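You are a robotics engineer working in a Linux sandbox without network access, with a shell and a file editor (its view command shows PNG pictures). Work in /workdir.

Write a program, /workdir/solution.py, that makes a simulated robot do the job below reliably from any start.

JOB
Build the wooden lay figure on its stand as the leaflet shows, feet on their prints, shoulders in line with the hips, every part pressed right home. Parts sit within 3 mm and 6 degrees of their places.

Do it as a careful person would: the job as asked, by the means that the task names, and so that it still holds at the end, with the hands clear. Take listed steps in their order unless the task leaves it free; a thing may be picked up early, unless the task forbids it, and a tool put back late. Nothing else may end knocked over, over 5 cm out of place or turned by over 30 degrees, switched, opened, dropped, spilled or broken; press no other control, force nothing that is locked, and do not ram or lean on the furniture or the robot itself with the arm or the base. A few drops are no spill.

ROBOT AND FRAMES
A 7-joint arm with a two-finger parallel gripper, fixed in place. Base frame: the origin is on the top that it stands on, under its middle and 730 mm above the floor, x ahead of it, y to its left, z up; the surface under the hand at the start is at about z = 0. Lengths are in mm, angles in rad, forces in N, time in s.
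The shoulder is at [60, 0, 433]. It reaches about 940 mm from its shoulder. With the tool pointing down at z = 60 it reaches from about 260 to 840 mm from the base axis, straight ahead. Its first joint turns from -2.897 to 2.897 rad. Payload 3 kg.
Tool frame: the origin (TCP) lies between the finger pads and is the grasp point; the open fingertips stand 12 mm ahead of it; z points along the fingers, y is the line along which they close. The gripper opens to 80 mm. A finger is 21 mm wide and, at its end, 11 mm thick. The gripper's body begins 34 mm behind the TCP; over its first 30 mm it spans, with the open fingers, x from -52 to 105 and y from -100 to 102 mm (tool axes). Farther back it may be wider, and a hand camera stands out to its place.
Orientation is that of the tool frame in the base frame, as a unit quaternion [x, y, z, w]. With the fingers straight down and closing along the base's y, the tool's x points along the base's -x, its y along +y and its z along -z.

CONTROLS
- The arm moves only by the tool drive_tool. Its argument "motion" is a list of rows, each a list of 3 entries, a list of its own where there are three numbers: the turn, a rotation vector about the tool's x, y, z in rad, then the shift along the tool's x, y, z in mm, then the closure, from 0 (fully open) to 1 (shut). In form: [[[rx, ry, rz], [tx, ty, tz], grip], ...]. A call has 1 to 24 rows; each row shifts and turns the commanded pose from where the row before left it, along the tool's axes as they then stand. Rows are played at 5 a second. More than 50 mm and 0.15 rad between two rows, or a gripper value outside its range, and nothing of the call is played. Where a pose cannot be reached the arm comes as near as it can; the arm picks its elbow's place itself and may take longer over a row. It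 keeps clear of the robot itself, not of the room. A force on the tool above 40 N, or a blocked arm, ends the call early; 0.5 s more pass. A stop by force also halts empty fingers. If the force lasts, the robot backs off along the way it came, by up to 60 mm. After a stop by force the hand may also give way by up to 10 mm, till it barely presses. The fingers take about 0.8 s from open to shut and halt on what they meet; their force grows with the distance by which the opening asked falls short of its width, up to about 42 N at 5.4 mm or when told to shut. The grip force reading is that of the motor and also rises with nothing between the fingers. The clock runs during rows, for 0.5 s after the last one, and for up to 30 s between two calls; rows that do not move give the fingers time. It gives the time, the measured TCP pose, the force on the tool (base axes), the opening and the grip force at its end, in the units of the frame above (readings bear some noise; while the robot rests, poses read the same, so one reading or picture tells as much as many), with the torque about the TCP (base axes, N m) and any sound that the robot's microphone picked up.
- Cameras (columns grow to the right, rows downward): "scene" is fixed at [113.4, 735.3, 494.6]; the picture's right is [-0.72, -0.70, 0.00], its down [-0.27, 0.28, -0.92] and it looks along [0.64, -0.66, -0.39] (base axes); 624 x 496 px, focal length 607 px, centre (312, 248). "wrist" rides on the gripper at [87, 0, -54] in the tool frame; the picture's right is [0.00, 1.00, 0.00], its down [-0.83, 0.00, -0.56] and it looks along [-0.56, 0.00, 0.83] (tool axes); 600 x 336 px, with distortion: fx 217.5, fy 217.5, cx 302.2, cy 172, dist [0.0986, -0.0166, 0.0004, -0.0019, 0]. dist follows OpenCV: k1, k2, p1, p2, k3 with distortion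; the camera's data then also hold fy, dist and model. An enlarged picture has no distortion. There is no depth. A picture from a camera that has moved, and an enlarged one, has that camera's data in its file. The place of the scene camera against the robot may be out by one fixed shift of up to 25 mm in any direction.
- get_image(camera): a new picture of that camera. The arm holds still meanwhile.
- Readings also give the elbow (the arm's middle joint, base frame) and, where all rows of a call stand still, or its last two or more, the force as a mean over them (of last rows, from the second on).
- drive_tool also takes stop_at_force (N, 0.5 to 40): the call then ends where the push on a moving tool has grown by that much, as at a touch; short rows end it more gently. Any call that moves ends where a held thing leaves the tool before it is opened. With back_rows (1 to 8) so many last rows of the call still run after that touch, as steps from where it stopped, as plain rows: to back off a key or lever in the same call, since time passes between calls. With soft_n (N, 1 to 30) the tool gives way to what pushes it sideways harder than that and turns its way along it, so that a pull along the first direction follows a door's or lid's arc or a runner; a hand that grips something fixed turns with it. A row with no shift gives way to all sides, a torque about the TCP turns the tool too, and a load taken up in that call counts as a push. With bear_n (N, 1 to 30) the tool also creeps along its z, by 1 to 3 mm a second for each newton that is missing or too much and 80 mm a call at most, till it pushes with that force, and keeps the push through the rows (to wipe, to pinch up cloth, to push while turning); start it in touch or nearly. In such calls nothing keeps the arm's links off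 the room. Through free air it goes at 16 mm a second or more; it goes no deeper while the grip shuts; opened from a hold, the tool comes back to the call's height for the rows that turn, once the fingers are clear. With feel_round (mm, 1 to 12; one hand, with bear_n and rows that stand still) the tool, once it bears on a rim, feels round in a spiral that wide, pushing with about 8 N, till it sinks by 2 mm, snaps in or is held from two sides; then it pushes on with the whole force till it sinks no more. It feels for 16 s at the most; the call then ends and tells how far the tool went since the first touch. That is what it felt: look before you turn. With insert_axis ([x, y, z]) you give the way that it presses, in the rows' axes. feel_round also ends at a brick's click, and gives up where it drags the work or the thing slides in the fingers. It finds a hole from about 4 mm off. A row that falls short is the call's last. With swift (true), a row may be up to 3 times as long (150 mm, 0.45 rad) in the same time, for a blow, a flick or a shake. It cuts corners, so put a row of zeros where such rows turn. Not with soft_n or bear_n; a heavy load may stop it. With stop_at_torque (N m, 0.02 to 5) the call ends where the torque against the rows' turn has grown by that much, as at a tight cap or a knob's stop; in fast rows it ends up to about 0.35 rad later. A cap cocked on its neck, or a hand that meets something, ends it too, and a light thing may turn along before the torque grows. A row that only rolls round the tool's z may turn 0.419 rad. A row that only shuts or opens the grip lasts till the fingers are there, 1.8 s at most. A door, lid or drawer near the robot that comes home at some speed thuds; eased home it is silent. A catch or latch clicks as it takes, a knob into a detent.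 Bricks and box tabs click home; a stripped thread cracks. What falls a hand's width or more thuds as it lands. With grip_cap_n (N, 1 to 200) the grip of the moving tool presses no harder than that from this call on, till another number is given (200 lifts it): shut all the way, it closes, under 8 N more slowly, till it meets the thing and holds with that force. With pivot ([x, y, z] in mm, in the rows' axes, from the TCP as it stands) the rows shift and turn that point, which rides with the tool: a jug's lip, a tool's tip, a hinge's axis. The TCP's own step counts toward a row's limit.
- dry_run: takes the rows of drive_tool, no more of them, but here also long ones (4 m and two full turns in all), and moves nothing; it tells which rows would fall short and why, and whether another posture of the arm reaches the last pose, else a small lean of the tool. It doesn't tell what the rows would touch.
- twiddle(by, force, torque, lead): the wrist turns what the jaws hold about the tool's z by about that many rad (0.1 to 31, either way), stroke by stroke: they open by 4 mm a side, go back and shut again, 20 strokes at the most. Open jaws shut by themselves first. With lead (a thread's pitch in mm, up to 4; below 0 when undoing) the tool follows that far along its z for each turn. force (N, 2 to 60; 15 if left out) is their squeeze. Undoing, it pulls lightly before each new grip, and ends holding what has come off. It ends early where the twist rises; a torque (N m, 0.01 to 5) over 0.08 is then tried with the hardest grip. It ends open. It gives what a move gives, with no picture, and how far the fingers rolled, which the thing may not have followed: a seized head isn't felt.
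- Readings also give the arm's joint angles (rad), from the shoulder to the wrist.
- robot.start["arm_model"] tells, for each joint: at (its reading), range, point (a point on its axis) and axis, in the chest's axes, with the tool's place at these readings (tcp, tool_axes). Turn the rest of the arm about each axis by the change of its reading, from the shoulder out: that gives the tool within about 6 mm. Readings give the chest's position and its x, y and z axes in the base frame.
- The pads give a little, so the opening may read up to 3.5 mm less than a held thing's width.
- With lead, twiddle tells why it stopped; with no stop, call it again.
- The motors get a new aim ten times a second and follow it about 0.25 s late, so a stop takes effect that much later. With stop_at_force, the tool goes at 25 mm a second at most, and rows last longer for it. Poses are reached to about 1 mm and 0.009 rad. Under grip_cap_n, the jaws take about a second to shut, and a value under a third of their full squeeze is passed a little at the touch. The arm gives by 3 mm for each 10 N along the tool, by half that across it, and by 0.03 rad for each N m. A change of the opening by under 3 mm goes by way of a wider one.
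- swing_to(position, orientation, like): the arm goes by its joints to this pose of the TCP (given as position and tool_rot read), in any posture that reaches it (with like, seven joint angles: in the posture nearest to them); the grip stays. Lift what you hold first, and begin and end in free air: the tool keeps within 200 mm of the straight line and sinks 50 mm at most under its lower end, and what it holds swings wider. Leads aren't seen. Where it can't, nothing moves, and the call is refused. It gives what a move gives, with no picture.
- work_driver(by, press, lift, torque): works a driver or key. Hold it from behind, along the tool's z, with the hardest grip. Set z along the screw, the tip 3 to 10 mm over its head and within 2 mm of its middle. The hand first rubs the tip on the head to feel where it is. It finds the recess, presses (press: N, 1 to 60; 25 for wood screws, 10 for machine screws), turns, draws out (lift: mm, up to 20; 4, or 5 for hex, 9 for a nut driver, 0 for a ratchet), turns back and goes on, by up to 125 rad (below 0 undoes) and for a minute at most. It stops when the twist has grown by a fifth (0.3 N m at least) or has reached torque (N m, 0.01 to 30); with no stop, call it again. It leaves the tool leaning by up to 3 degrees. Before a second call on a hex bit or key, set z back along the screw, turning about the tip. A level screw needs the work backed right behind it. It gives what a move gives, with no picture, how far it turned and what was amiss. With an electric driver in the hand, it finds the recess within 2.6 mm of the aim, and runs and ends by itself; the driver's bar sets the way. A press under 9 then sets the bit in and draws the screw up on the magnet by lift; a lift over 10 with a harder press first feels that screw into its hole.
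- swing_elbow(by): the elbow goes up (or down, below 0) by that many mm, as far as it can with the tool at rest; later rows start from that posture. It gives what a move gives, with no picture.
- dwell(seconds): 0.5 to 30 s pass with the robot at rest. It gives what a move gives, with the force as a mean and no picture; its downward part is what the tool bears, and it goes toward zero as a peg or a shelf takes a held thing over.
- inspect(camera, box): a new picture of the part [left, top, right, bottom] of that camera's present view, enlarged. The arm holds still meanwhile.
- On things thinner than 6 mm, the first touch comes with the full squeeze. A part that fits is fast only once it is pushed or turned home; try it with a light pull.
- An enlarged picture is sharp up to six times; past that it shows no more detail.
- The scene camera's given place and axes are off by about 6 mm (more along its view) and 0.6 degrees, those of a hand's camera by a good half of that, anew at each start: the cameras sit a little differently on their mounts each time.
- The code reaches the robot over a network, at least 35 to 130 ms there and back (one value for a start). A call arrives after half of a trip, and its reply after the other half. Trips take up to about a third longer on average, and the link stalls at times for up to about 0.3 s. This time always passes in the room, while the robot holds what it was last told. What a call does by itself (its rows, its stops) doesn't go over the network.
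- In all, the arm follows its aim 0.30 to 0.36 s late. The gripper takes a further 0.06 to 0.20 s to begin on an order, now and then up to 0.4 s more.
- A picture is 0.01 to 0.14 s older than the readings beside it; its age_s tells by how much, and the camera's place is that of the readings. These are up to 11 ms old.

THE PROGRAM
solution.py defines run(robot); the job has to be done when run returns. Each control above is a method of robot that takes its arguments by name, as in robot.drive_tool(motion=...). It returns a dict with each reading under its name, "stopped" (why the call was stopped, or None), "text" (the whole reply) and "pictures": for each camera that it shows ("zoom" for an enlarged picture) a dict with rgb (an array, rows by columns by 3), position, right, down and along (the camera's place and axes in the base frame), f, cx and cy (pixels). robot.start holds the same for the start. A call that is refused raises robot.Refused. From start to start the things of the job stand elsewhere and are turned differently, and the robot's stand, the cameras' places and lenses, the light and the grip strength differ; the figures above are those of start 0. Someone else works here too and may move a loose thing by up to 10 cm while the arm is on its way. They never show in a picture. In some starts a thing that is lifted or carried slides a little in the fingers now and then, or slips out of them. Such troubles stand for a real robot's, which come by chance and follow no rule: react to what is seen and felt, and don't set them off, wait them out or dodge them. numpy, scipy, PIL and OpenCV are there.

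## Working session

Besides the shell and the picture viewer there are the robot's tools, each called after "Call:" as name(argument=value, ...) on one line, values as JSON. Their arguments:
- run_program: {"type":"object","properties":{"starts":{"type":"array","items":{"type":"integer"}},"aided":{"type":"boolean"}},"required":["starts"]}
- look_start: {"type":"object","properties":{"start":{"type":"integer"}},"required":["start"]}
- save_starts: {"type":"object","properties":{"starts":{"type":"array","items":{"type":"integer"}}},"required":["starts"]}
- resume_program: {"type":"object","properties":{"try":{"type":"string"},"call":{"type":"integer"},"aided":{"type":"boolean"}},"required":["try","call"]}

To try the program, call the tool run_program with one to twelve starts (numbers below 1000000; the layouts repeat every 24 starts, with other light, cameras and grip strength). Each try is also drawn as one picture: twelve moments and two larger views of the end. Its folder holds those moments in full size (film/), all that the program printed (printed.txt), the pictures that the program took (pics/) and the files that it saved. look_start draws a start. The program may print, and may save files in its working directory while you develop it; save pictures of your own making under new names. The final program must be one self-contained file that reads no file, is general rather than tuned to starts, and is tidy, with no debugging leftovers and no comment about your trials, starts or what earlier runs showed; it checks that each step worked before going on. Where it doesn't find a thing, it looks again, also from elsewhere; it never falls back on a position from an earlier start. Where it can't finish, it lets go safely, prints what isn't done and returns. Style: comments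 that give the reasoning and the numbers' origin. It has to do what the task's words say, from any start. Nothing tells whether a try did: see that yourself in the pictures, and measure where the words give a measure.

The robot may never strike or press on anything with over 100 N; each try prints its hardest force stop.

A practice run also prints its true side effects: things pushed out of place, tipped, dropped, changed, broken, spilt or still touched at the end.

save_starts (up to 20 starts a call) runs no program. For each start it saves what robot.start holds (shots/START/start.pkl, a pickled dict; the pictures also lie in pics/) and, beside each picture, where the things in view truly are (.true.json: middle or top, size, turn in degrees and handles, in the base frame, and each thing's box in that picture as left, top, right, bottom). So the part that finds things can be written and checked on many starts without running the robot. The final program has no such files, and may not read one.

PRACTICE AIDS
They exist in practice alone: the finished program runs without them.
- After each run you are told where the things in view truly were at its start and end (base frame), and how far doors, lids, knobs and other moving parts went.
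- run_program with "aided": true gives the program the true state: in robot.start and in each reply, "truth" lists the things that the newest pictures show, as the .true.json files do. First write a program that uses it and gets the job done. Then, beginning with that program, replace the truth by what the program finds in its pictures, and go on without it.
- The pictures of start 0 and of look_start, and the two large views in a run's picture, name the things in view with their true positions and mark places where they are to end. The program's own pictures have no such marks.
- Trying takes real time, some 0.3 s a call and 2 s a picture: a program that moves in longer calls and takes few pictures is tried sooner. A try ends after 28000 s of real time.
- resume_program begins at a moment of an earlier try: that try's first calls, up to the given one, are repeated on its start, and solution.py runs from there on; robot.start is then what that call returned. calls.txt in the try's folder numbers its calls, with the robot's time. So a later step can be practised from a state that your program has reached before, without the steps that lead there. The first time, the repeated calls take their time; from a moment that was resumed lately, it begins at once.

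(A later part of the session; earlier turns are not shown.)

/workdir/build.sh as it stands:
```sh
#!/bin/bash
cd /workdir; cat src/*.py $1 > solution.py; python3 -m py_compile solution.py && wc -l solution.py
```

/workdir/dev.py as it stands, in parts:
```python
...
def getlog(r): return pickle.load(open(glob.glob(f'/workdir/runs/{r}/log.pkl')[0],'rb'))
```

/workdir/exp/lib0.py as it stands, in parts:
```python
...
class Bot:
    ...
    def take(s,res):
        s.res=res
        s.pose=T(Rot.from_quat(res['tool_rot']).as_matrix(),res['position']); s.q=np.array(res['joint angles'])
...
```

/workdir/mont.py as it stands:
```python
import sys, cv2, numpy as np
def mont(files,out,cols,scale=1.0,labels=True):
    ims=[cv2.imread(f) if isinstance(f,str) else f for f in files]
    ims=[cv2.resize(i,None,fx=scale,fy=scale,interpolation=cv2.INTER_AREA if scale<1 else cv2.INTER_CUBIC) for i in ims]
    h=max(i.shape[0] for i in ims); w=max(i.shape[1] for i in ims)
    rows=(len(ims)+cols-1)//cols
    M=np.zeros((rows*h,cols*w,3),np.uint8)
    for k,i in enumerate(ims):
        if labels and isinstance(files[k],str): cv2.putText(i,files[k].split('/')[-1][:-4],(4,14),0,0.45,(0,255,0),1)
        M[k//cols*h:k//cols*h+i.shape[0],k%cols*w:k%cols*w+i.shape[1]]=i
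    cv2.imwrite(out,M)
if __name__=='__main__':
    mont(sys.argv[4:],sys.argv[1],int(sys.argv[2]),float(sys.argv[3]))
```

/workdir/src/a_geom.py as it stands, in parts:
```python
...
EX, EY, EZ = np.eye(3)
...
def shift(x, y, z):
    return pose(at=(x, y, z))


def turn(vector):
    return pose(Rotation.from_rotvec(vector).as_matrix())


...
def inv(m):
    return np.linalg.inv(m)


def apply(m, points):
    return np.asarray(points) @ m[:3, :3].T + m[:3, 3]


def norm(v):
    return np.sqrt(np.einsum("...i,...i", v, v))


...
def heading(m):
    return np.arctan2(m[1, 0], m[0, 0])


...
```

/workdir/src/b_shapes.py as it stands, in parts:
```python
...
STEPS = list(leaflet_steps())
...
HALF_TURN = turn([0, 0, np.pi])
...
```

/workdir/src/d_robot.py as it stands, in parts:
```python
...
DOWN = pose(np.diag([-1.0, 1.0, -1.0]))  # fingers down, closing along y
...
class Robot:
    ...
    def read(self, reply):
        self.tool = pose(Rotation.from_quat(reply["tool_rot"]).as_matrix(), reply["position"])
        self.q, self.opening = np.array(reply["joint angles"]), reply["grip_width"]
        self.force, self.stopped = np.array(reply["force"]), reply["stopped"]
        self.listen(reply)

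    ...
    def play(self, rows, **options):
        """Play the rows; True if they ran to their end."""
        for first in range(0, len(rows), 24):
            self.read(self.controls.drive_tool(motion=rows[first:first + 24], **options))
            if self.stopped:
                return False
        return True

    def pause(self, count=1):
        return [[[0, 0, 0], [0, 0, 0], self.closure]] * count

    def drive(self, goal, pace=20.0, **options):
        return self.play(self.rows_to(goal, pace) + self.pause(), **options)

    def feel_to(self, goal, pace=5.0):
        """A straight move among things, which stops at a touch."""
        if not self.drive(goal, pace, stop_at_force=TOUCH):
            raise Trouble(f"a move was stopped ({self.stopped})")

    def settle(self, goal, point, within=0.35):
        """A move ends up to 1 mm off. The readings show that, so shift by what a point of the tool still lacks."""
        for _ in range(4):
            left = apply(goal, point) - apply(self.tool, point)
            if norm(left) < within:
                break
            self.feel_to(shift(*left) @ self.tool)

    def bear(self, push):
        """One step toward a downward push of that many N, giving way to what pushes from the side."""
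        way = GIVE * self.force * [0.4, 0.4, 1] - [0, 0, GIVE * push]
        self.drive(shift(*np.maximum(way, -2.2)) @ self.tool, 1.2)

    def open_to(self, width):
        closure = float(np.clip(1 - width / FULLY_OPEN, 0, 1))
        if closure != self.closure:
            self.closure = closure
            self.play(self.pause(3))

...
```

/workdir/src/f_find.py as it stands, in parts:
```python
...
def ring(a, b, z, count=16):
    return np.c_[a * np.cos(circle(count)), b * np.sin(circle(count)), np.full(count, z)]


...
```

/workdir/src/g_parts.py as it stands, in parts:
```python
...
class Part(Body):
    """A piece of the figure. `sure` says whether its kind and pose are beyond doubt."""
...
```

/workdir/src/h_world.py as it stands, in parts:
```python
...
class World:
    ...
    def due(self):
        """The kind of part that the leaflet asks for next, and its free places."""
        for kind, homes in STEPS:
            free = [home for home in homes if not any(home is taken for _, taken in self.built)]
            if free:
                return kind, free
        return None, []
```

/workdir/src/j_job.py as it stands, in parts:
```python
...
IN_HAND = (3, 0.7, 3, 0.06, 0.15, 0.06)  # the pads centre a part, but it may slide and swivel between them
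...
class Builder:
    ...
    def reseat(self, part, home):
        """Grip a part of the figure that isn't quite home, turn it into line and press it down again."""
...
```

```bash
cd /workdir; cat exp/r1.py | head -40; cat dev.py | head -60; grep -v '^$' runs/032_start11/printed.txt | grep -E "press|HOME|FETCH" | cut -c1-150 | tail -32
```

```text
np.set_printoptions(suppress=True, precision=1, linewidth=170)
def run(c):
    r=Robot.__new__(Robot); r.controls=c; r.latched=0; r.closure=1.0
    r.read(c.dwell(seconds=.5)); T0=r.tool.copy()
    def show(tag):
        rep=c.get_image(camera='scene'); T=rep['truth']
        print(tag,(r.tool-T0)[:3,3],r.force,r.latched,r.opening,' '.join('%s%d,%d,%s/%d'%(u['name'].split()[-1][:2],u['centre'][0]-630,u['centre'][1]-100,u['foot_top_z'],u['tilt']) for u in T if any(k in u['name'] for k in('head','neck','pelvis'))),r.stopped or '')
    def d(x,y,z): r.play(r.rows_to(shift(x,y,z)@r.tool,1.)+r.pause(3)); show((x,y,z))
    show('start'); d(0,0,-8)
    for i in range(16):
        d(0,0,-1.5)
        if r.force[2]>22 or r.latched: break
    d(0,0,-1.5)
    while r.force[2]>3: d(0,0,2)
    r.open_to(50); show('open'); d(0,0,45)
    c.inspect(camera='scene',box=[250,100,354,183])
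    print('\n'*2500)
import pickle,glob,sys,time
def load(*mods):
    for m in mods: exec(compile(open(glob.glob(f'/workdir/src/{m}*.py')[0]).read(),m,'exec'),globals())
load(*[f[len('/workdir/src/'):][:2] for f in sorted(glob.glob('/workdir/src/*.py'))])
np.set_printoptions(suppress=True,precision=2,linewidth=170)
from mont import mont
def campose(p):
    U,_,V=np.linalg.svd(np.c_[p['right'],p['down'],p['along']]); return pose(U@V,p['position'])
MOUNT0=pose(Rotation.from_euler('ZYX',[90,0,-34.2],degrees=True).as_matrix(),[87,0,-54])
def logviews(run,mount=MOUNT0,sfix=np.eye(4)):
    out=[]
    for l in pickle.load(open(glob.glob(f'/workdir/runs/{run}*/log.pkl')[0],'rb')):
        C=campose(l['pic']); tool=l['pose'].copy()
        if l['cam']=='wrist': tool[:3,:3]=C[:3,:3]@MOUNT0[:3,:3].T; C=tool@mount
        else: C=C@sfix
        v=View(l['cam'],l['pic'],C,tool,l['w']); v.tag=l['tag']; out.append(v)
    return out
def overlay(view,bodies,others=(),k=2,most=400):
    im=cv2.resize(view.rgb[:,:,::-1].copy(),None,fx=k,fy=k,interpolation=cv2.INTER_CUBIC)
    for b in bodies:
        own,px,n,w,st=outline_in(view,b,hand_blockers(view)+[(o.shape,o.place_in(view)) for o in [*bodies,*others] if o is not b],most)
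        for p,ww in zip(px,w): cv2.circle(im,tuple(int(x) for x in ((p+.5)*k-.5)*8),6,(0,255,0) if ww==1 else (255,255,0),-1,cv2.LINE_AA,3)
    return im
def fmt(m): return str(np.round(m[:3,3],2))+str(np.round(Rotation.from_matrix(m[:3,:3]).as_euler('ZYX',degrees=True),2))
def shapefit(make,x0,groups,rounds=(1.5,1,.7,.5),sig=1.0):
    """groups: list of (body, views). Alternates pose fits and a shape step."""
    x=np.array(x0,float); sig=np.broadcast_to(sig,x.shape)
    for s in rounds:
        sh=Shape(make(x)); A=[];r=[];W=[]
        alt=[Shape(make(x+.1*e*np.minimum(sig,1)),gap=.25) for e in np.eye(len(x))]; base=Shape(make(x),gap=.25)
        for g,(b,vs) in enumerate(groups):
            b.shape=sh; fit([b],vs,[s,s*.7])
            for v in vs:
                own,px,n,w,st=outline_in(v,b,hand_blockers(v),300)
                if len(own)<5: continue
                mm=norm(apply(b.place_in(v),b.shape.centre)-v.eye[:3,3])/v.f
                off,stg=v.edges_across(px,n,int(s/mm)+2,st); off=off*mm
                sc=stg*np.exp(-.5*(off/(.6*s))**2); j=sc.argmax(1); o=off[np.arange(len(j)),j]; ww=w*sc.max(1)
                def dist(shape,P):
                    e=apply(inv(P),v.eye[:3,3]); sight=e-shape.points
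                    l,rr=(shape.left*sight).sum(1)>0,(shape.right*sight).sum(1)>0
                    k=np.flatnonzero((l!=rr)|(shape.sharp&l&rr))
                    q=v.project(apply(P,shape.points[k])); t=unit(v.project(apply(P,shape.points[k]+.1*shape.tangents[k]))-q)
                    i=cKDTree(np.c_[q*mm,.15*shape.points[k]]).query(np.c_[px*mm,.15*own])[1]
                    nn=t[i,::-1]*[1,-1]; nn*=np.sign((nn*n).sum(1))[:,None]
                    return ((q[i]-px)*nn).sum(1)*mm
                P=b.place_in(v); d0=dist(base,P)
                J=np.zeros((len(own),len(x)+6*len(groups)))
                for i,a in enumerate(alt): J[:,i]=np.clip((dist(a,P)-d0)/(.1*min(sig[i],1)),-60*(sig[i]<.2)-2,60*(sig[i]<.2)+2)
                for i in range(6):
                    e=np.zeros(6); e[i]=1e-3; J[:,len(x)+6*g+i]=((v.project(apply(P@step(e),own))-px)*n).sum(1)*mm/1e-3
                A.append(J);r.append(o);W.append(ww)
        A=np.vstack(A);r=np.concatenate(r);W=np.concatenate(W)/(.15**2)/3
        pr=np.r_[1/sig**2,np.concatenate([1/b.doubt**2 for b,_ in groups])]
        d=np.linalg.solve(A.T@(A*W[:,None])+np.diag(pr),A.T@(W*r)-np.r_[(x-x0)/sig**2,np.zeros(6*len(groups))])
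        x+=d[:len(x)]
        for g,(b,_) in enumerate(groups): b.pose=b.pose@step(d[len(x)+6*g:][:6])
    sh=Shape(make(x))
    for b,vs in groups: b.shape=sh; fit([b],vs,[.5,.5])
    print('rms %.3f'%np.sqrt((W*r*r).sum()/W.sum()),'support',np.array([b.support for b,_ in groups]),'x',np.round(x,2).tolist())
#143 t275   press True 0.2:-2,1,4 0.2:-0,2,4 0.2:-3,-2,8
#147 t280   HOME shin 3 open 0
#147 t280 FETCH shin [676. 252.  42.] cost 0.0 w18 c0,2 t0>0 skew 0 to [595. 100.  48.]
#175 t322   press True 0.3:0,0,0 0.3:-1,-0,5 0.2:-3,-1,7
#179 t326   HOME shin 4 open 0
#179 t326 FETCH thigh [771. 291.  38.] cost 0.1 w23 c0,2 t12>12 skew 0 to [566. 101. 104.]
#209 t397   press True 0.3:0,1,3 0.2:-0,0,6 0.2:1,-1,7
#213 t401   HOME thigh 5 open 0
#213 t401 FETCH thigh [607. -11.  46.] cost 0.0 w23 c0,2 t0>0 skew 0 to [595. 100. 104.]
#251 t453   press True 0.5:1,1,3 0.4:-0,-1,7
#255 t458   HOME thigh 6 open 0
#255 t458 FETCH pelvis [384. 276.  27.] cost 0.6 w33 c0,5 t0>0 skew 0 to [581. 101. 168.]
#280 t499   press False 0.1:-1,-0,2 0.0:-1,-1,6 0.0:-1,-1,7
#286 t503   HOME pelvis 7 open 0
#286 t503 FETCH waist [633. 294.  17.] cost 2.1 w26 c0,8 t14>12 skew 0 to [581. 101. 196.]
#319 t560   press True -0.3:-1,-2,1 -0.3:-2,-1,4 -0.3:-1,-0,6 -0.3:-1,0,6
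#323 t564   HOME waist 8 open 0
#323 t564 FETCH chest [471. 147.  35.] cost 0.1 w34 c0,2 t11>12 skew 0 to [581. 101. 213.]
#351 t610   press True 0.2:-0,0,2 0.2:-0,-0,5 0.1:-1,-1,7
#355 t615   HOME chest 9 open 0
#355 t615 FETCH arm [352.  16.  73.] cost 1.3 w18 c-6,2 t22>23 skew 0 to [563. 101. 257.]
#384 t665   press False 0.0:-1,1,3 -0.3:0,-0,5 -0.4:-1,-0,8
#390 t670   HOME arm 10 open 0
#390 t670 FETCH arm [429.  15.  73.] cost 0.4 w15 c0,2 t9>7 skew 0 to [599. 100. 257.]
#420 t722   press False 0.5:1,0,2 0.1:0,-0,4 -0.4:1,-0,6 -0.4:2,-1,6
#426 t728   HOME arm 11 open 0
#426 t728 FETCH neck [664.  29.  22.] cost 1.6 w13 c-3,7 t36>35 skew 0 to [581. 101. 257.]
#453 t778   press True 0.4:0,-0,0 0.3:-2,-0,5 0.3:-2,-1,8
#457 t782   HOME neck 12 open 0
#457 t782 FETCH head [460.  59.  26.] cost 1.9 w25 c0,5 t58>56 skew 0 to [581. 101. 273.]
#492 t843   press True 4.5:0,0,-1 4.4:0,0,5 4.1:0,0,6 0.9:-0,-0,6 0.4:-1,-1,10 0.3:-0,0,13
#496 t847   HOME head 13 open 0
```

```bash
cd /workdir; cat > t/blob.py <<'E'
# ./py t/blob.py RUN:CALL ... > exp/blob.py : world states for resumed experiments
from t.ev import *
import base64,zlib
out=[]
for a in sys.argv[1:]:
    r,c=a.split(':'); D=getlog(r); e=[e for e in D['ev'] if e[0]!='truth' and e[1]<=int(c)][-1]
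    st=dict(D['start']); st.pop('truth',None)
    st['pictures']={k:{kk:(vv if kk!='rgb' else np.zeros_like(vv)) for kk,vv in p.items()} for k,p in st['pictures'].items()}
    out.append((a,st,e[2])); print(a,e[0],e[1],file=sys.stderr)
print('\nBLOB="%s"'%base64.b64encode(zlib.compress(pickle.dumps(out))).decode())
print('''
import pickle,base64,zlib
np.set_printoptions(suppress=True, precision=2, linewidth=170)
def restore(controls):
    now=controls.dwell(seconds=.5); G={'h':[]}
    name,start,st=min(pickle.loads(zlib.decompress(base64.b64decode(BLOB))),key=lambda e:norm(e[2]['tool'][:3,3]-now['position']))
    class Spy:
        def __getattr__(s,n):
            if n=='start': return start
            f=getattr(controls,n)
            if n=='Refused': return f
            def g(**k):
                r=f(**k); G['h']+=[l[7:] for l in r['text'].splitlines() if l.startswith('heard')]
                if 'moment' in r and n!='inspect': G['m']=np.array(r['moment'])
                if n in('inspect','get_image') and r.get('truth'): G['truth']=r['truth']
                return r
            return g
    b=Builder(Spy()); w,R=b.world,b.robot; R.read(now); R.mount,R.scene_eye=st['mount'],st['scene_eye']
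    w.bench,w.leaflet,w.table,w.strays,w.shunned,w.stand=(st[k] for k in('bench','leaflet','table','strays','shunned','stand'))
    w.built=[(k,next(h for kk,hs in STEPS for h in hs if kk==k and np.allclose(h,p))) for k,p in st['built']]
    w.loose=[]
    for k,p,s in st['loose']: w.loose.append(Part(k,p)); w.loose[-1].sure=s
    if st['held']: w.held=Part(*st['held'],IN_HAND,np.array([0,0,2.5])); R.closure=1.0
    else: R.closure=1-R.opening/80
    w.scene_aligned=b.calibrated=b.surveyed=True
    def L(tag): print(' ',tag,apply(inv(w.stand),R.tool[:3,3]),'F',R.force,'M',G.get('m'),G['h'] or ''); h=G['h']; G['h']=[]; return ' '.join(h)
    def T(*names):
        R.controls.get_image(camera='scene'); print('  TRUE',' | '.join('%s%s y%.1f t%.1f'%(t['name'].split()[-1],np.round(apply(inv(w.stand),t['centre']),1),(t['yaw']-np.degrees(heading(w.stand)))%360-180,t.get('tilt',0)) for t in G['truth'] if any(n in t['name'] for n in names)))
    print('restored',name); return name,b,w,R,L,T
''')
E
./py t/blob.py 032_start11:282 032_start11:426 032_start13:190 > exp/blob.py; wc -c exp/blob.py
cat > exp/t6.py <<'E'
def run(controls):
    name,b,w,R,L,T=restore(controls)
    def push(tag,levels):
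        for n in levels:
            R.bear(n)
            if 'snap' in L('%s push %d'%(tag,n)): return True
    def wiggle(n,r=.6):
        for d in ring(r,r,0,4):
            for s in (1,-1):
                R.drive(shift(*s*d)@R.tool,.3)
                if 'snap' in L('wiggle %s'%(s*d)): return True
    def pull(n=5):
        for i in range(n):
            R.drive(shift(0,0,.8)@R.tool)
            if 'pop' in L('pull'): break
    if name.endswith(':282'):
        T('pelvis'); push('pelvis',(8,12,16,20,24,28,30,32,34,34,34)); R.play(R.pause(10)); L('wait'); T('pelvis'); wiggle(0)
        push('off',(20,10,4,2,1)); pull(); T('pelvis','thigh')
        push('again',(3,3,6,10,14,14)); R.play(R.pause(10),soft_n=1,bear_n=20); L('soft'); R.play(R.pause(10),soft_n=1,bear_n=30); L('soft');
        push('off',(20,10,4,2,1)); pull(); T('pelvis','thigh')
    elif name.endswith(':426'):
        T('arm'); R.open_to(0)
        goal=w.stand@shift(17.4,0,229+3.7+12.3)@turn(EZ*0)@DOWN
        goal=min((goal,goal@HALF_TURN),key=lambda g:norm((g-R.tool)[:3,:3].ravel()))
        R.feel_to(shift(0,0,40)@R.tool,10); R.feel_to(shift(0,0,50)@goal,10); R.settle(shift(0,0,50)@goal,np.zeros(3)); R.drive(shift(0,0,-2)@goal,1.5,stop_at_force=2); L('touch')
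        push('tab',(3,6,10,14,18,22,26,30,30,30)); R.play(R.pause(10)); L('wait'); T('arm'); R.drive(shift(0,0,50)@R.tool,5); L('off'); T('arm','foot')
    else:
        T('foot','shin'); push('shin',(8,12,16,20,24)); T('foot','shin')
        if not wiggle(0): R.play(R.pause(10),soft_n=1,bear_n=10); L('soft')
        push('off',(10,4,2,1)); pull(3); T('foot','shin'); push('again',(2,2,4,6,8,12)); T('foot','shin')
        push('off',(10,4,2,1)); pull(7); T('foot','shin'); push('again',(2,2,2,3,4,6,8,12)); T('foot','shin')
    print('\n'*2500)
E
cat exp/blob.py exp/t6.py > exp/tail.py; ./build.sh exp/tail.py
```

```text
21469 exp/blob.py
2180 solution.py032_start11:282 measure 282
032_start11:426 fetch 426
032_start13:190 measure 190
```

Call:
resume_program(try="032_start13", call=190, aided=true)

```text
start 13: the program ran to its end; ended at 389 s after 49 calls; force stops 0; side effects: fig shin1 is still touched; picture: runs/033_start13/film.png
truly, at the start (base frame, mm): wooden pelvis middle [428.0, 247.0, 27.0], turned 19.0 degrees; wooden arm middle [252.0, 15.0, 73.0], turned -180.0 degrees; wooden arm middle [328.0, 15.0, 73.0], turned 0.0 degrees; wooden foot middle [739.0, 86.0, 23.0], turned -87.0 degrees; wooden shin middle [759.0, 265.0, 41.0], turned 49.0 degrees; wooden thigh middle [607.0, 95.0, 45.0], turned 104.0 degrees; wooden foot middle [577.0, -25.0, 23.0], turned -21.0 degrees; wooden shin middle [364.0, 215.0, 41.0], turned 159.0 degrees; wooden thigh middle [500.0, -13.0, 45.0], turned 50.0 degrees; waist ball middle [426.0, -20.0, 22.0], turned -40.0 degrees; wooden chest middle [242.0, 269.0, 35.0], turned -153.0 degrees; neck piece middle [265.0, -27.0, 21.0], turned -4.0 degrees; egg-shaped head middle [804.0, 244.0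, 17.0], turned 67.0 degrees; figure stand middle [480.0, 100.0, 23.0], turned 180.0 degrees; lay figure work mat middle [480.0, 110.0, 59.0], turned -180.0 degrees; lay figure leaflet middle [428.0, -184.0, 133.0], turned -178.0 degrees
truly, at the end (base frame, mm): wooden pelvis middle [428.0, 247.0, 27.0], turned 19.0 degrees; wooden arm middle [252.0, 15.0, 73.0], turned -180.0 degrees; wooden arm middle [328.0, 15.0, 73.0], turned 0.0 degrees; wooden foot middle [465.0, 110.0, 43.0], turned 180.0 degrees; wooden shin middle [465.0, 100.0, 81.0], turned -130.0 degrees; wooden thigh middle [607.0, 95.0, 45.0], turned 104.0 degrees; wooden foot middle [494.0, 110.0, 43.0], turned -179.0 degrees; wooden shin middle [494.0, 101.0, 81.0], turned -115.0 degrees; wooden thigh middle [500.0, -13.0, 45.0], turned 50.0 degrees; waist ball middle [426.0, -20.0, 22.0], turned -40.0 degrees; wooden chest middle [242.0, 269.0, 35.0], turned -153.0 degrees; neck piece middle [265.0, -27.0, 21.0], turned -4.0 degrees; egg-shaped head middle [804.0, 244.0, 17.0], turned 67.0 degrees; figure stand middle [480.0, 100.0, 23.0], turned -180.0 degrees; lay figure work mat middle [480.0, 110.0, 59.0], turned -180.0 degrees; lay figure leaflet middle [428.0, -184.0, 133.0], turned -178.0 degrees
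```

Call:
resume_program(try="032_start11", call=282, aided=true)

```text
start 11: the program ran to its end; ended at 563 s after 53 calls; force stops 0; side effects: fig pelvis is still touched; picture: runs/034_start11/film.png
truly, at the start (base frame, mm): wooden pelvis middle [384.0, 276.0, 27.0], turned 33.0 degrees; wooden arm middle [352.0, 15.0, 73.0], turned -180.0 degrees; wooden arm middle [428.0, 15.0, 73.0], turned 0.0 degrees; wooden foot middle [700.0, 27.0, 23.0], turned 6.0 degrees; wooden shin middle [839.0, -34.0, 41.0], turned 168.0 degrees; wooden thigh middle [771.0, 291.0, 37.0], turned -122.0 degrees; wooden foot middle [525.0, 202.0, 23.0], turned 119.0 degrees; wooden shin middle [676.0, 252.0, 41.0], turned 64.0 degrees; wooden thigh middle [607.0, -11.0, 45.0], turned -164.0 degrees; waist ball middle [632.0, 294.0, 16.0], turned -103.0 degrees; wooden chest middle [471.0, 147.0, 35.0], turned -88.0 degrees; neck piece middle [664.0, 29.0, 21.0], turned -118.0 degrees; egg-shaped head middle [460.0, 59.0, 25.0], turned 124.0 degrees; lay figure leaflet middle [627.0, -205.0, 133.0], turned -175.0 degrees; figure stand middle [580.0, 100.0, 23.0], turned 180.0 degrees; lay figure work mat middle [580.0, 110.0, 59.0], turned -180.0 degrees
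truly, at the end (base frame, mm): wooden pelvis middle [578.0, 99.0, 190.0], turned 0.0 degrees; wooden arm middle [352.0, 15.0, 73.0], turned -180.0 degrees; wooden arm middle [428.0, 15.0, 73.0], turned 0.0 degrees; wooden foot middle [595.0, 110.0, 44.0], turned 177.0 degrees; wooden shin middle [565.0, 101.0, 81.0], turned -28.0 degrees; wooden thigh middle [564.0, 100.0, 142.0], turned 45.0 degrees; wooden foot middle [565.0, 110.0, 43.0], turned -178.0 degrees; wooden shin middle [594.0, 101.0, 82.0], turned 156.0 degrees; wooden thigh middle [593.0, 100.0, 142.0], turned -53.0 degrees; waist ball middle [631.0, 293.0, 14.0], turned -110.0 degrees; wooden chest middle [471.0, 147.0, 35.0], turned -88.0 degrees; neck piece middle [664.0, 29.0, 21.0], turned -118.0 degrees; egg-shaped head middle [460.0, 59.0, 25.0], turned 124.0 degrees; figure stand middle [580.0, 101.0, 23.0], turned 180.0 degrees; lay figure work mat middle [580.0, 110.0, 59.0], turned -180.0 degrees; lay figure leaflet middle [627.0, -205.0, 133.0], turned -175.0 degrees
```

Call:
resume_program(try="032_start11", call=426, aided=true)

```text
start 11: the program ran to its end; ended at 758 s after 21 calls; force stops 0; side effects: none; picture: runs/035_start11/film.png
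truly, at the start (base frame, mm): wooden pelvis middle [384.0, 276.0, 27.0], turned 33.0 degrees; wooden arm middle [352.0, 15.0, 73.0], turned -180.0 degrees; wooden arm middle [428.0, 15.0, 73.0], turned 0.0 degrees; wooden foot middle [700.0, 27.0, 23.0], turned 6.0 degrees; wooden shin middle [839.0, -34.0, 41.0], turned 168.0 degrees; wooden thigh middle [771.0, 291.0, 37.0], turned -122.0 degrees; wooden foot middle [525.0, 202.0, 23.0], turned 119.0 degrees; wooden shin middle [676.0, 252.0, 41.0], turned 64.0 degrees; wooden thigh middle [607.0, -11.0, 45.0], turned -164.0 degrees; waist ball middle [632.0, 294.0, 16.0], turned -103.0 degrees; wooden chest middle [471.0, 147.0, 35.0], turned -88.0 degrees; neck piece middle [664.0, 29.0, 21.0], turned -118.0 degrees; egg-shaped head middle [460.0, 59.0, 25.0], turned 124.0 degrees; lay figure leaflet middle [627.0, -205.0, 133.0], turned -175.0 degrees; figure stand middle [580.0, 100.0, 23.0], turned 180.0 degrees; lay figure work mat middle [580.0, 110.0, 59.0], turned -180.0 degrees
truly, at the end (base frame, mm): wooden pelvis middle [581.0, 101.0, 187.0], turned 0.0 degrees; wooden arm middle [543.0, 102.0, 213.0], turned 180.0 degrees; wooden arm middle [619.0, 101.0, 213.0], turned 0.0 degrees; wooden foot middle [596.0, 110.0, 43.0], turned 177.0 degrees; wooden shin middle [566.0, 101.0, 81.0], turned -28.0 degrees; wooden thigh middle [566.0, 101.0, 141.0], turned 45.0 degrees; wooden foot middle [566.0, 110.0, 43.0], turned -179.0 degrees; wooden shin middle [595.0, 101.0, 81.0], turned 156.0 degrees; wooden thigh middle [595.0, 101.0, 141.0], turned -53.0 degrees; waist ball middle [581.0, 101.0, 210.0], turned 23.0 degrees; wooden chest middle [581.0, 101.0, 241.0], turned 180.0 degrees; neck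 piece middle [664.0, 29.0, 21.0], turned -118.0 degrees; egg-shaped head middle [460.0, 59.0, 25.0], turned 124.0 degrees; figure stand middle [581.0, 101.0, 23.0], turned 180.0 degrees; lay figure work mat middle [580.0, 110.0, 59.0], turned -180.0 degrees; lay figure leaflet middle [627.0, -205.0, 133.0], turned -175.0 degrees
```

```bash
cd /workdir; for r in 033 034 035; do grep -v '^$' runs/$r*/printed.txt | cut -c1-200; done
```

```text
restored 032_start13:190
  TRUE foot[-13.7  10.1  15.3] y0.2 t0.0 | shin[-13.6   0.1  53.3] y50.2 t0.0 | foot[14.3 10.2 15.3] y1.2 t0.0 | shin[15.4  1.2 53.3] y64.2 t0.0
  shin push 8 [16.17  1.   63.95] F [-1.7 -0.1  5.5] M [ 0.    0.03 -0.02] 
  shin push 12 [16.46  1.1  63.95] F [-3.6 -1.1 12.3] M [-0.01  0.03 -0.05] 
  shin push 16 [16.46  1.3  63.85] F [-2.9 -2.5 14.7] M [-0.02  0.05  0.  ] 
  shin push 20 [16.36  1.4  63.85] F [-1.6 -3.  17.7] M [-0.02  0.01  0.  ] 
  shin push 24 [16.67  0.9  63.25] F [-2.5  0.  23.4] M [ 0.01  0.02 -0.04] 
  TRUE foot[-13.7  10.1  15.3] y0.2 t0.0 | shin[-13.6   0.1  53.3] y50.2 t0.0 | foot[15.3 10.2 15.3] y1.2 t0.0 | shin[15.4  1.2 53.3] y66.2 t1.0
  wiggle [0.6 0.  0. ] [16.87  0.9  63.25] F [-3.9 -0.1 23.3] M [-0.04  0.01  0.  ] 
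  wiggle [-0.6 -0.  -0. ] [16.87  0.9  63.15] F [-2.8 -0.9 22.7] M [0. 0. 0.] 
  wiggle [0.  0.6 0. ] [16.56  1.2  63.05] F [-1.8 -0.4 21.1] M [-0.01  0.01 -0.01] 
  wiggle [-0.  -0.6 -0. ] [16.67  0.9  63.05] F [-2.2  1.2 20.8] M [0.02 0.   0.  ] 
  wiggle [-0.6  0.   0. ] [16.67  0.8  62.95] F [-0.5  0.1 21.3] M [ 0.01  0.   -0.01] 
  wiggle [ 0.6 -0.  -0. ] [16.67  0.8  62.95] F [-1.   1.  19.7] M [0.03 0.02 0.01] 
  wiggle [-0.  -0.6  0. ] [16.67  0.4  62.85] F [-2.   2.7 18.7] M [0.12 0.02 0.02] 
  wiggle [ 0.   0.6 -0. ] [16.97  0.7  62.85] F [-3.2  1.  22.9] M [-0.05  0.06  0.04] 
  soft [16.07  0.9  62.65] F [0.7 0.1 9.4] M [-0.04  0.02  0.03] 
  off push 10 [16.17  0.9  62.65] F [ 0.8  0.5 12.3] M [-0.02  0.07  0.04] 
  off push 4 [15.97  0.9  62.65] F [2.1 0.4 4.1] M [-0.03 -0.03 -0.01] 
  off push 2 [15.87  0.79 62.75] F [3.3 0.3 0.9] M [-0.04 -0.08 -0.01] 
  off push 1 [15.87  0.79 62.65] F [3.1 0.6 1.8] M [ 0.   -0.04  0.02] 
  pull [15.77  0.79 62.75] F [ 3.3 -0.2 -0.8] M [ 0.   -0.08 -0.01] 
  pull [15.77  0.79 62.75] F [ 2.8  1.4 -0.3] M [ 0.02 -0.06  0.01] 
  pull [15.17  0.69 62.65] F [ 2.8  0.6 -2.8] M [ 0.01 -0.02  0.  ] 
  TRUE foot[-14.7  10.1  15.3] y0.2 t0.0 | shin[-14.6   0.1  53.3] y50.2 t0.0 | foot[14.3 10.2 15.3] y1.2 t0.0 | shin[14.4  0.2 53.3] y66.2 t1.0
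  again push 2 [15.37  0.49 62.65] F [0.5 3.5 0. ] M [ 0.05  0.05 -0.02] 
  again push 2 [15.47  0.59 62.55] F [-0.3 -0.1  3. ] M [-0.01  0.07 -0.01] 
  again push 4 [15.47  0.59 62.55] F [-0.9  0.   2.5] M [-0.02  0.02 -0.01] 
  again push 6 [15.77  0.39 62.65] F [-2.  -0.2  8.6] M [-0.03  0.04  0.06] 
  again push 8 [15.77  0.39 62.55] F [-1.2  0.   8. ] M [-0.03  0.04  0.01] 
  again push 12 [15.87  0.69 62.55] F [-0.9 -1.6  8.6] M [-0.08 -0.01  0.02] 
  TRUE foot[-14.7  10.1  15.3] y0.2 t0.0 | shin[-14.6   0.1  53.3] y50.2 t0.0 | foot[14.3 10.2 15.3] y1.2 t0.0 | shin[14.4  0.2 53.3] y65.2 t0.0
  off push 10 [15.77  0.69 62.55] F [ 0.  -1.8 10.5] M [-0.08  0.   -0.02] 
  off push 4 [15.57  0.49 62.55] F [0.3 0.5 4.4] M [ 0.03 -0.03 -0.02] 
  off push 2 [15.37  0.39 62.55] F [2.3 1.2 1.8] M [-0.01 -0.01 -0.02] 
  off push 1 [15.37  0.39 62.55] F [1.2 0.  0.8] M [-0.01  0.03 -0.02] 
  pull [15.47  0.39 62.55] F [ 0.7  0.7 -0.9] M [-0.02 -0.02 -0.01] 
  pull [15.37  0.39 62.65] F [ 1.3  1.1 -2.1] M [0.01 0.   0.  ] 
  pull [15.57  0.69 64.85] F [ 1.1  0.6 -0.3] M [ 0.03  0.   -0.03] ['pop']
  TRUE foot[-14.7  10.1  15.3] y0.2 t0.0 | shin[-14.6   0.1  53.3] y50.2 t0.0 | foot[14.3 10.2 17.3] y1.2 t0.0 | shin[14.4  0.2 55.3] y65.2 t0.0
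  again push 2 [15.47  0.69 63.45] F [-0.2 -0.1  1. ] M [-0.01 -0.01  0.  ] 
  again push 2 [15.47  0.69 63.45] F [-0.6  0.4  0.1] M [0.03 0.   0.01] 
  again push 2 [15.57  0.69 63.05] F [0.4 0.1 1.6] M [ 0.03 -0.01  0.  ] 
  again push 3 [15.17  0.79 62.65] F [0.2 0.1 2.2] M [-0.01  0.02 -0.01] 
  again push 4 [15.37  0.79 62.65] F [-0.7  0.4  5.6] M [-0.01  0.1   0.02] 
  again push 6 [15.47  0.79 62.65] F [-0.4 -0.2  5.6] M [-0.01  0.05 -0.01] 
  again push 8 [15.16  1.09 62.65] F [ 0.  -1.7  4.8] M [-0.13 -0.04  0.03] 
  again push 12 [15.36  1.09 62.55] F [-1.6 -1.4 12.8] M [-0.08  0.04 -0.04] 
  TRUE foot[-14.7  10.1  15.3] y0.2 t0.0 | shin[-14.6   0.1  53.3] y50.2 t0.0 | foot[14.3 10.2 15.3] y1.2 t0.0 | shin[14.4  1.2 53.3] y65.2 t0.0
restored 032_start11:282
  TRUE pelvis[  0.4   0.3 159.1] y-179.9 t0.0
  pelvis push 8 [ -0.74   0.31 155.46] F [-0.2 -0.3  4.5] M [ 0.03  0.08 -0.02] 
  pelvis push 12 [ -0.74   0.71 155.46] F [ 0.2 -0.7 10.7] M [-0.06  0.15  0.02] 
  pelvis push 16 [ -0.24   0.51 155.46] F [-1.9 -0.1 12.7] M [-0.06  0.1   0.01] 
  pelvis push 20 [  0.16   0.91 155.46] F [-1.6 -2.3 19.5] M [-0.13  0.08 -0.04] 
  pelvis push 24 [  0.26   0.01 155.16] F [-1.9 -0.4 19.7] M [-0.1   0.08 -0.01] 
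  pelvis push 28 [  0.76   0.51 154.96] F [-2.2 -1.2 26. ] M [-0.08  0.05 -0.01] 
  pelvis push 30 [  0.76   0.51 154.86] F [-2.  -1.1 27.6] M [-0.1   0.02 -0.03] 
  pelvis push 32 [  0.96   0.71 154.76] F [-2.6 -1.4 30.2] M [-0.03 -0.01  0.  ] 
  pelvis push 34 [  1.16   0.51 153.26] F [-2.8 -0.6 29.9] M [-0.08 -0.02 -0.01] 
  pelvis push 34 [  1.36   0.61 152.46] F [-3.  -1.1 31.4] M [-0.08  0.    0.03] 
  pelvis push 34 [  1.06   0.41 152.16] F [-2.4  0.3 32. ] M [-0.05  0.01  0.  ] 
  wait [  1.06   0.41 152.16] F [-1.5 -1.  32.1] M [-0.07  0.    0.  ] 
  TRUE pelvis[  1.4   0.3 159.1] y-179.9 t0.0
  wiggle [0.6 0.  0. ] [  1.06   0.41 152.16] F [-1.9 -0.9 31.5] M [-0.07  0.02  0.  ] 
  wiggle [-0.6 -0.  -0. ] [  1.06   0.41 152.16] F [-1.9  0.1 32.2] M [-0.07 -0.05  0.05] 
  wiggle [0.  0.6 0. ] [  0.86   0.91 152.26] F [-1.5 -0.9 31.2] M [-0.07 -0.02  0.01] 
  wiggle [-0.  -0.6 -0. ] [  1.16  -0.29 151.56] F [-2.3  0.4 30.8] M [-0.07 -0.01  0.01] 
  wiggle [-0.6  0.   0. ] [  0.26   0.01 151.56] F [-0.3 -0.9 31.8] M [-0.12  0.03  0.01] 
  wiggle [ 0.6 -0.  -0. ] [  0.66  -0.09 151.56] F [-1.6 -0.8 32.3] M [-0.08  0.02  0.  ] 
  wiggle [-0.  -0.6  0. ] [  0.76  -0.09 151.56] F [-1.9 -0.7 32.7] M [-0.03  0.01 -0.02] 
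  wiggle [ 0.   0.6 -0. ] [  0.76  -0.09 151.56] F [-0.9 -0.1 32.6] M [-0.07 -0.06  0.04] 
  off push 20 [ -0.04  -0.29 151.56] F [ 0.4  0.  24.3] M [-0.08 -0.09  0.01] 
  off push 10 [ -1.74  -0.69 151.66] F [ 3.3  0.9 10.7] M [-0.07 -0.14  0.04] 
  off push 4 [ -1.94  -0.49 151.76] F [2.  0.4 6.5] M [ 0.   -0.12 -0.01] 
  off push 2 [ -2.24  -0.59 151.86] F [1.7 0.4 2.5] M [-0.03 -0.1   0.04] 
  off push 1 [ -1.84  -0.29 151.86] F [1.1 0.5 3.3] M [-0.04 -0.09 -0.01] 
  pull [ -2.04  -0.49 151.86] F [2.2 0.3 3. ] M [ 0.04 -0.11 -0.03] 
  pull [ -2.44  -0.59 151.86] F [2.  0.6 0.7] M [-0.03 -0.03 -0.01] 
  pull [ -2.34  -0.59 151.86] F [2.9 1.5 0.3] M [ 0.02 -0.04 -0.01] 
  pull [ -2.64  -0.89 152.66] F [ 2.2 -0.1 -1.2] M [ 0.   -0.02  0.03] 
  pull [ -2.74  -0.99 153.66] F [ 0.8  1.1 -1.7] M [ 0.03 -0.05  0.01] 
  TRUE pelvis[ -1.6  -0.7 161.1] y-179.9 t1.0 | thigh[-15.6  -0.7 113.1] y-134.9 t1.0 | thigh[ 13.4  -0.7 114.1] y127.1 t1.0
  again push 3 [ -2.14  -0.79 152.96] F [3.  1.6 0.8] M [0.01 0.01 0.02] 
  again push 3 [ -1.84  -0.69 152.06] F [1.  2.  0.8] M [-0.01 -0.04 -0.01] 
  again push 6 [ -1.94  -0.89 151.86] F [1.9 1.3 3.4] M [-0.01 -0.12 -0.01] 
  again push 10 [ -0.84  -0.89 151.36] F [ 0.2 -0.2  8.5] M [-0.04 -0.12  0.  ] 
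  again push 14 [ -0.44  -0.49 151.26] F [ 0.1 -0.4 12.7] M [-0.06 -0.06  0.  ] 
  again push 14 [ -0.44  -0.49 151.26] F [-0.5 -0.3 12.2] M [-0.06 -0.07  0.  ] 
  soft [ -0.24  -0.39 151.46] F [-1.  -1.5 19. ] M [-0.11  0.    0.03] 
  soft [ -0.54  -0.39 151.36] F [-0.7 -1.7 29.1] M [-0.17  0.03  0.01] 
  off push 20 [ -1.04  -0.69 151.46] F [ 0.8 -0.3 23.1] M [-0.06  0.07  0.02] 
  off push 10 [ -1.34  -0.79 151.56] F [ 1.4  0.1 14.2] M [-0.06 -0.05  0.01] 
  off push 4 [ -2.14  -0.99 151.66] F [1.8 1.3 6.1] M [ 0.01 -0.14 -0.02] 
  off push 2 [ -2.34  -0.79 151.66] F [ 1.2 -0.5  4.7] M [-0.04 -0.12  0.  ] 
  off push 1 [ -2.34  -0.79 151.86] F [2.5 0.6 3.1] M [-0.02 -0.11 -0.02] 
  pull [ -2.34  -0.89 151.86] F [1.5 1.1 3.7] M [-0.02 -0.11 -0.03] 
  pull [ -2.74  -0.89 151.76] F [2.7 1.3 0.7] M [ 0.   -0.1   0.02] 
  pull [ -2.64  -0.79 152.06] F [ 1.9  0.3 -1.5] M [-0.01  0.    0.  ] 
  pull [ -2.74  -0.99 153.66] F [ 2.4  0.8 -1.3] M [-0.01  0.01  0.02] 
  pull [ -3.54  -1.49 154.16] F [ 2.2  0.3 -1.3] M [ 0.02 -0.01 -0.01] 
  TRUE pelvis[ -2.6  -1.7 162.1] y-179.9 t1.0 | thigh[-16.6  -0.7 114.1] y-134.9 t1.0 | thigh[ 12.4  -0.7 114.1] y127.1 t1.0
restored 032_start11:426
  TRUE arm[-38.6   0.6 184.6] y-0.4 t2.0 | arm[ 37.4   0.1 184.6] y178.6 t2.0
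  touch [ 17.3   -0.99 244.87] F [-0.2  0.5  0.4] M [ 0.04 -0.01  0.  ] 
  tab push 3 [ 17.4   -1.   244.77] F [-0.3  0.1  1.8] M [-0.02  0.02  0.  ] 
  tab push 6 [ 17.8   -0.6  244.67] F [-1.3  0.6  4.7] M [-0.04  0.    0.  ] 
  tab push 10 [ 18.6   -0.5  244.67] F [ 0.4 -0.3  8.2] M [ 0.01  0.04 -0.01] 
  tab push 14 [ 18.1   -1.   244.57] F [0.4 0.3 9.8] M [0.03 0.02 0.02] 
  tab push 18 [ 19.4   -0.71 244.37] F [ 0.4  0.  16.3] M [-0.03  0.05  0.01] 
  tab push 22 [ 20.01  -0.11 244.37] F [-0.1 -0.7 17.7] M [-0.04  0.04  0.  ] 
  tab push 26 [ 21.21  -0.12 244.27] F [ 0.   0.9 24. ] M [-0.02  0.08 -0.03] 
  tab push 30 [ 21.21  -0.12 244.27] F [ 0.4 -0.3 24.7] M [0.   0.06 0.  ] 
  tab push 30 [ 21.41  -0.42 244.07] F [-0.3 -0.6 30.7] M [-0.01  0.08  0.  ] 
  tab push 30 [ 21.41  -0.42 244.07] F [-0.6 -0.1 29.8] M [0.   0.11 0.01] 
  wait [ 21.41  -0.42 244.07] F [-0.5  0.6 30.7] M [-0.02  0.11  0.01] 
  TRUE arm[-35.6   1.5 186.6] y-0.4 t1.0 | arm[ 41.4   0.1 182.6] y179.6 t3.0
  off [ 18.3   -0.7  277.77] F [ 0.9  0.3 -0.6] M [-0.01  0.02  0.  ] 
  TRUE arm[-37.6   1.5 184.6] y-0.4 t2.0 | arm[ 38.4   0.1 184.6] y179.6 t2.0 | foot[15.5  9.2 14.6] y-3.4 t0.0 | foot[-14.5   9.4  14.6] y0.6 t0.0
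```

```bash
cd /workdir; for r in 029_start13 029_start22; do echo == $r; grep -v '^$' runs/$r*/printed.txt | sed -E 's/ M \[[^]]*\]//' | cut -c1-80 | paste - - | column -t -s$'\t' | cut -c1-170; done
cat > t/truth.py <<'E'
from t.ev import *
r=sys.argv[1]; D=getlog(r); names=sys.argv[2].split(',')
for c in map(int,sys.argv[3:]):
    e=next(e for e in D['ev'] if e[0]=='truth' and e[1]>=c)
    print(e[1],' | '.join('%s%s y%.0f t%.0f'%(t['name'].split()[-1],np.array(t['centre']),t['yaw'],t.get('tilt',0)) for t in e[2] if any(n in t['name'] for n in names)))
E
./py t/truth.py 032_start13 foot,shin,stand 404 445 460 470 488
```

```text
== 029_start13
== 029_start22
405 foot[466. 110.  43.] y180 t0 | shin[466. 100.  81.] y-130 t0 | foot[495. 110.  43.] y-179 t0 | shin[495. 100.  81.] y-117 t0 | stand[480. 100.  23.] y-180 t0
446 foot[465. 110.  44.] y-176 t2 | shin[467. 100.  82.] y-125 t2 | foot[495. 110.  43.] y-178 t2 | shin[496. 100.  81.] y-116 t2 | stand[480. 100.  23.] y-180 t0
460 foot[465. 110.  44.] y-176 t2 | shin[467. 100.  82.] y-125 t2 | foot[495. 110.  43.] y-178 t2 | shin[496. 100.  81.] y-116 t2 | stand[480. 100.  23.] y-180 t0
471 foot[465. 110.  44.] y-176 t2 | shin[467. 100.  82.] y-125 t2 | foot[495. 110.  43.] y-178 t2 | shin[496. 100.  81.] y-116 t2 | stand[480. 100.  23.] y-180 t0
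488 foot[465. 110.  44.] y-176 t2 | shin[467. 100.  82.] y-125 t2 | foot[495. 110.  43.] y-178 t2 | shin[496. 100.  81.] y-116 t2 | stand[480. 100.  23.] y-180 t0bash: column: command not found
bash: column: command not found
```

```bash
cd /workdir; for r in 029_start13 029_start22 029_start21; do echo == $r; grep -v '^$' runs/$r*/printed.txt | sed -E 's/ M \[[^]]*\]//; s/ +/ /g; s/ F //' | cut -c1-80 | tr '\n' ';' | sed -E 's/;(foot|shin)/\n\1/g' | cut -c1-2200; echo; done
```

```text
== 029_start13

== 029_start22
foot tilt 13.0 w 15.1; pressed[ 0.1 -0.3 3.8] ['snap']; tiltx 0.8[2.5 2.3 1.6] ; tiltx 1.5[3.8 1.2 1.1] ; tiltx 2.1[2.2 1.5 1.7] ; tiltx 2.7[3. 2.2 2.5] ; tiltx 3.5[ 3.7 2.4 -0.4] ; tiltx 4.1[3.1 2.7 2.9] ; tiltx 4.8[3.5 2.5 3.2] ; tiltx 5.6[ 1.4 -0.5 3.5] ; tilted push 5[3. 1.9 5.7] ; tilted push 10[-0.2 -0.2 7.6] ; back[-2.8 -0.1 11.7] ; upright push 3[ 1.9 -1.1 2.8] ; upright push 6[-3.3 -0.6 5.8] ; upright push 6[-0.9 -0.5 5.2] ; upright push 10[-0.8 -0.9 10.7] ; upright push 14[-1.9 -0.6 12.5] ; relax[-2.1 -0.6 11.5] ; relaxed push 3[ 0.7 -1.8 5.9] ; relaxed push 6[ 0.6 -0.9 5.8] ; relaxed push 6[ 0.6 -1. 5.4] ; relaxed push 10[-2.6 -0.6 7.7] ; relaxed push 14[-3.7 -1.5 15.1] ; tilty 0.5[4.6 1.6 1. ] ; tilty 0.9[4.2 1. 3.9] ; tilty 1.9[5.9 0.9 3.4] ; tilty 2.5[ 3.1 -0.2 4.3] ; tilty 3.3[3.5 1.1 5.3] ; tilty 3.7[3.1 1.2 4.6] ; tilty 4.4[ 2.5 -0.3 4.3] ; tilty 5.2[3.8 0.9 5.4] ; tilted push 5[ 1.1 -1.3 4.9] ; tilted push 10[-0.1 -1. 7.9] ; back[-3.8 2. 9.1] ; upright push 3[1.5 1.8 4.9] ; upright push 6[-1. 0.2 6.3] ; upright push 6[ 0.2 -0.6 5.3] ; upright push 10[-1. -0.9 8.4] ; upright push 14[-2.7 -2.7 14.5] ; relax[-3. -2. 14.7] ; relaxed push 3[ 4.7 -0.1 3.7] ; relaxed push 6[ 0. -1.8 7.8] ; relaxed push 6[-0.9 -1.6 4.8] ; relaxed push 10[0.1 0.1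 8.9] ; relaxed push 14[-2.5 1.7 12.9] ; side[ 2.3 -2.1 4.5] ; side[ 4.6 -3.9 3.8] ; side[ 3.6 -3.1 2.9] ; side[-0.5 -7.5 5. ] ; side[-0.3 -6.4 5.3] ; side[ 1.3 -7.5 4.5] ; side[ 2.6 -8.3 4.4] ; side[ 1.5 -5.8 2.7] ; side push 3[ 2.3 -5. 2.7] ; side push 6[ 0.2 -5.1 7.4] ; side push 6[-2. -3.2 8. ] ; side push 10[-0.6 -3.4 9.9] ; side push 14[-3.2 -1. 12.6] ; relax[-2.7 -0.6 12.9] ; relaxed push 3[ 0.4 -1. 4.4] ; relaxed push 6[ 0.7 -1.6 4.3] ; relaxed push 6[-0.4 -0.8 7. ] ; relaxed push 10[-2.5 -0.7 10. ] ; relaxed push 14[-1.4 0.7 12.3] ; pull[5.7 0.2 1.5] ; pull[ 4.3 1.4 -0.1] ; pull[ 3. 1. -2.3] ; pull[-1.2 -1.4 -4.2] ; pull[-1.8 -0.9 -0.5] ['pop']; again push 3[-2.9 1.7 1.2] ; again push 6[-1.9 0.2 3.1] ; again push 6[-2.7 -0.3 6.6] ['snap']; let go[-0.2 0.4 0.2] 
foot tilt 9.0 w 15.1; pressed[-2.2 0.3 4.8] ['snap']; pull[-3.8 1.8 5.5] ; pull[-2.2 0.4 3.6] ; pull[0.2 1.5 0.5] ; pull[-1.8 2.9 0.7] ; pull[ 0.3 2.8 -2. ] ; pull[-1.4 -0.1 -0.8] ['pop']; let go[-0.2 0.1 0.4] ; touch[ 0. -0.4 0.9] ['snap']; top push 2[ 0. -0.1 -0.1] ; top push 4[-2.5 -1.4 4.6] ; top push 6[-4.7 -0.3 7.7] ; top push 10[-2.6 -1.1 7.6] ; top push 14[-2.9 0.4 11.8] ; off[ 0.6 -0.6 0.2] 
shin tilt 24.0 w 18; pressed[0.7 1.9 4.2] ['snap']; tiltx 0.8[1.2 0.6 1.6] ; tiltx 0.9[2.2 2.3 2.3] ; tiltx 2.0[1.1 0.4 3.3] ; tiltx 2.6[1.1 0.4 2.9] ; tiltx 3.1[ 1.2 -0.9 3.5] ; tiltx 3.9[ 2.2 -2.5 2. ] ; tiltx 4.4[ 1.2 -1.5 0.4] ; tiltx 5.3[ 1.6 -2.9 2.4] ; tilted push 5[-1.1 -4. 3.4] ; tilted push 10[-0.8 -3.6 7.8] ; back[ 0.6 -1.5 8.1] ['pop']; upright push 3[ 1.1 -2.5 6.7] ; upright push 6[ 0.5 -2.4 3.8] ; upright push 6[ 0.3 -1.4 5.3] ; upright push 10[-0.6 -0.3 9. ] ; upright push 14[-0.3 -1.9 12.4] ; relax[ 0. -1. 12.2] ; relaxed push 3[1.3 1.2 4.6] ; relaxed push 6[-0.1 0.6 5.7] ; relaxed push 6[0.5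 0. 6.2] ; relaxed push 10[-0.1 -0.6 7.4] ; relaxed push 14[-1.5 -0.4 13.2] ; tilty 0.7[0. 0.1 4.7] ; tilty 1.3[ 0.4 -0.1 5.3] ; tilty 2.1[0.8 1. 5.6] ; tilty 2.7[ 2.1 -0.5 5.5] ; tilty 3.3[ 0.5 -0.1 5.4] ; tilty 4.3[-0.3 -0.6 5. ] ; tilty 4.7[ 0.9 -0.2 8.5] ; tilty 5.7[1.4 0.4 6.8] ; tilted push 5[ 0.6 -1. 5.5] ; tilted push 10[-2.6 0.9 8.7] ; back[ 0.1 -0.9 5.7] ; upright push 3[0. 0. 5.9] ; upright push 6[1.1 0.4 5.6] ; upright push 6[-1. -0.4 5.1] ; upright push 10[ 0. -1. 9.6] ; upright push 14[-2.1 -0.2 13. ] ; relax[-1.2 0. 13. ] ; relaxed push 3[ 1.5 -1.2 5.2] ; relaxed push 6[-0.5 -1.7 5.8] ; relaxed push 6[ 0.2 -0.7 5.9] ; relaxed push 10[-0.3 2.2 10.3] ; relaxed push 14[-1.2 0.5 13.2] ; side[0.8 0.4 3. ] ; side[ 0.2 -0.8 3.9] ; side[ 1.5 -0.9 3.3] ; side[ 0. -2.9 3.8] ; side[ 0.8 -4. 3.9] ; side[-0.1 -3.9 3.1] ; side[ 0.2 -5. 4.4] ; side[-0.7 -5.5 4.1] ; side push 3[ 0.4 -5.1 4.3] ; side push 6[ 0. -2.1 3.5] ; side push 6[-0.4 -1.4 8.4] ; side push 10[-0.8 -0.8 8.4] ; side push 14[-1.7 -2.1 10.7] ; relax[-0.6 -2.1 10.3] ; relaxed push 3[ 0.2 -2.4 4.4] ; relaxed push 6[ 1.1 -1.3 5. ] ; relaxed push 6[ 0. -0.3 7.2] ; relaxed push 10[ 0. -0.1 8.3] ; relaxed push 14[-2. -0.9 15.6] ; pull[-0.2 0.6 1.7] ; pull[-0.4 -0.5 0.5] ; pull[ 0.2 0.3 -0.7] ; pull[ 0.2 0.4 -0.1] ; pull[-1.4 -0.2 -0.6] ; pull[-0.7 -0.2 -0.3] ; pull[-1. -0.7 0.3] ; pull[-1.2 -0.6 0.3] ; let go[-0.9 0.4 -0.3] ; touch[1. 0.1 0.9] ; top push 2[ 0.4 1. -0.5] ; top push 4[ 0.6 -0.3 4.1] ; top push 6[-0.3 -1.2 4.2] ; top push 10[ 0.3 -1.2 9.1] ; top push 14[-0.7 -1.3 12.8] ; off[ 0.5 -0.8 

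== 029_start21
```

```bash
cd /workdir; cat > exp/t6.py <<'E'
def run(controls):
    name,b,w,R,L,T=restore(controls)
    def push(tag,levels):
        for n in levels:
            R.bear(n)
            if 'snap' in L('%s push %d'%(tag,n)): return True
    def pull(n=5):
        for i in range(n):
            R.drive(shift(0,0,.8)@R.tool)
            if 'pop' in L('pull'): break
    Builder.trace=lambda b,a:L('   trace %.1f'%a)
    T('foot','shin'); push('off',(2,1)); pull(7); T('foot','shin'); push('again',(2,2,4,6,8,12,4)); T('foot','shin')
    w.built.append(('shin',w.due()[1][0])); w.held=None; R.open_to(34); R.feel_to(shift(0,0,70)@R.tool,8); L('let go')
    for k,h in list(w.built[:2]):
        print('RESEAT',h[:3,3]); b.reseat(Part(k,w.stand@h),h); L('done'); T('foot','shin'); print(b.move and (b.move.cost,b.move.width,b.move.contact,np.degrees(np.arccos(-b.move.take.tool[2,2]))))
    print('\n'*2500)
E
cat exp/blob.py exp/t6.py > exp/tail.py; ./build.sh exp/tail.py
```

```text
2164 solution.py
```

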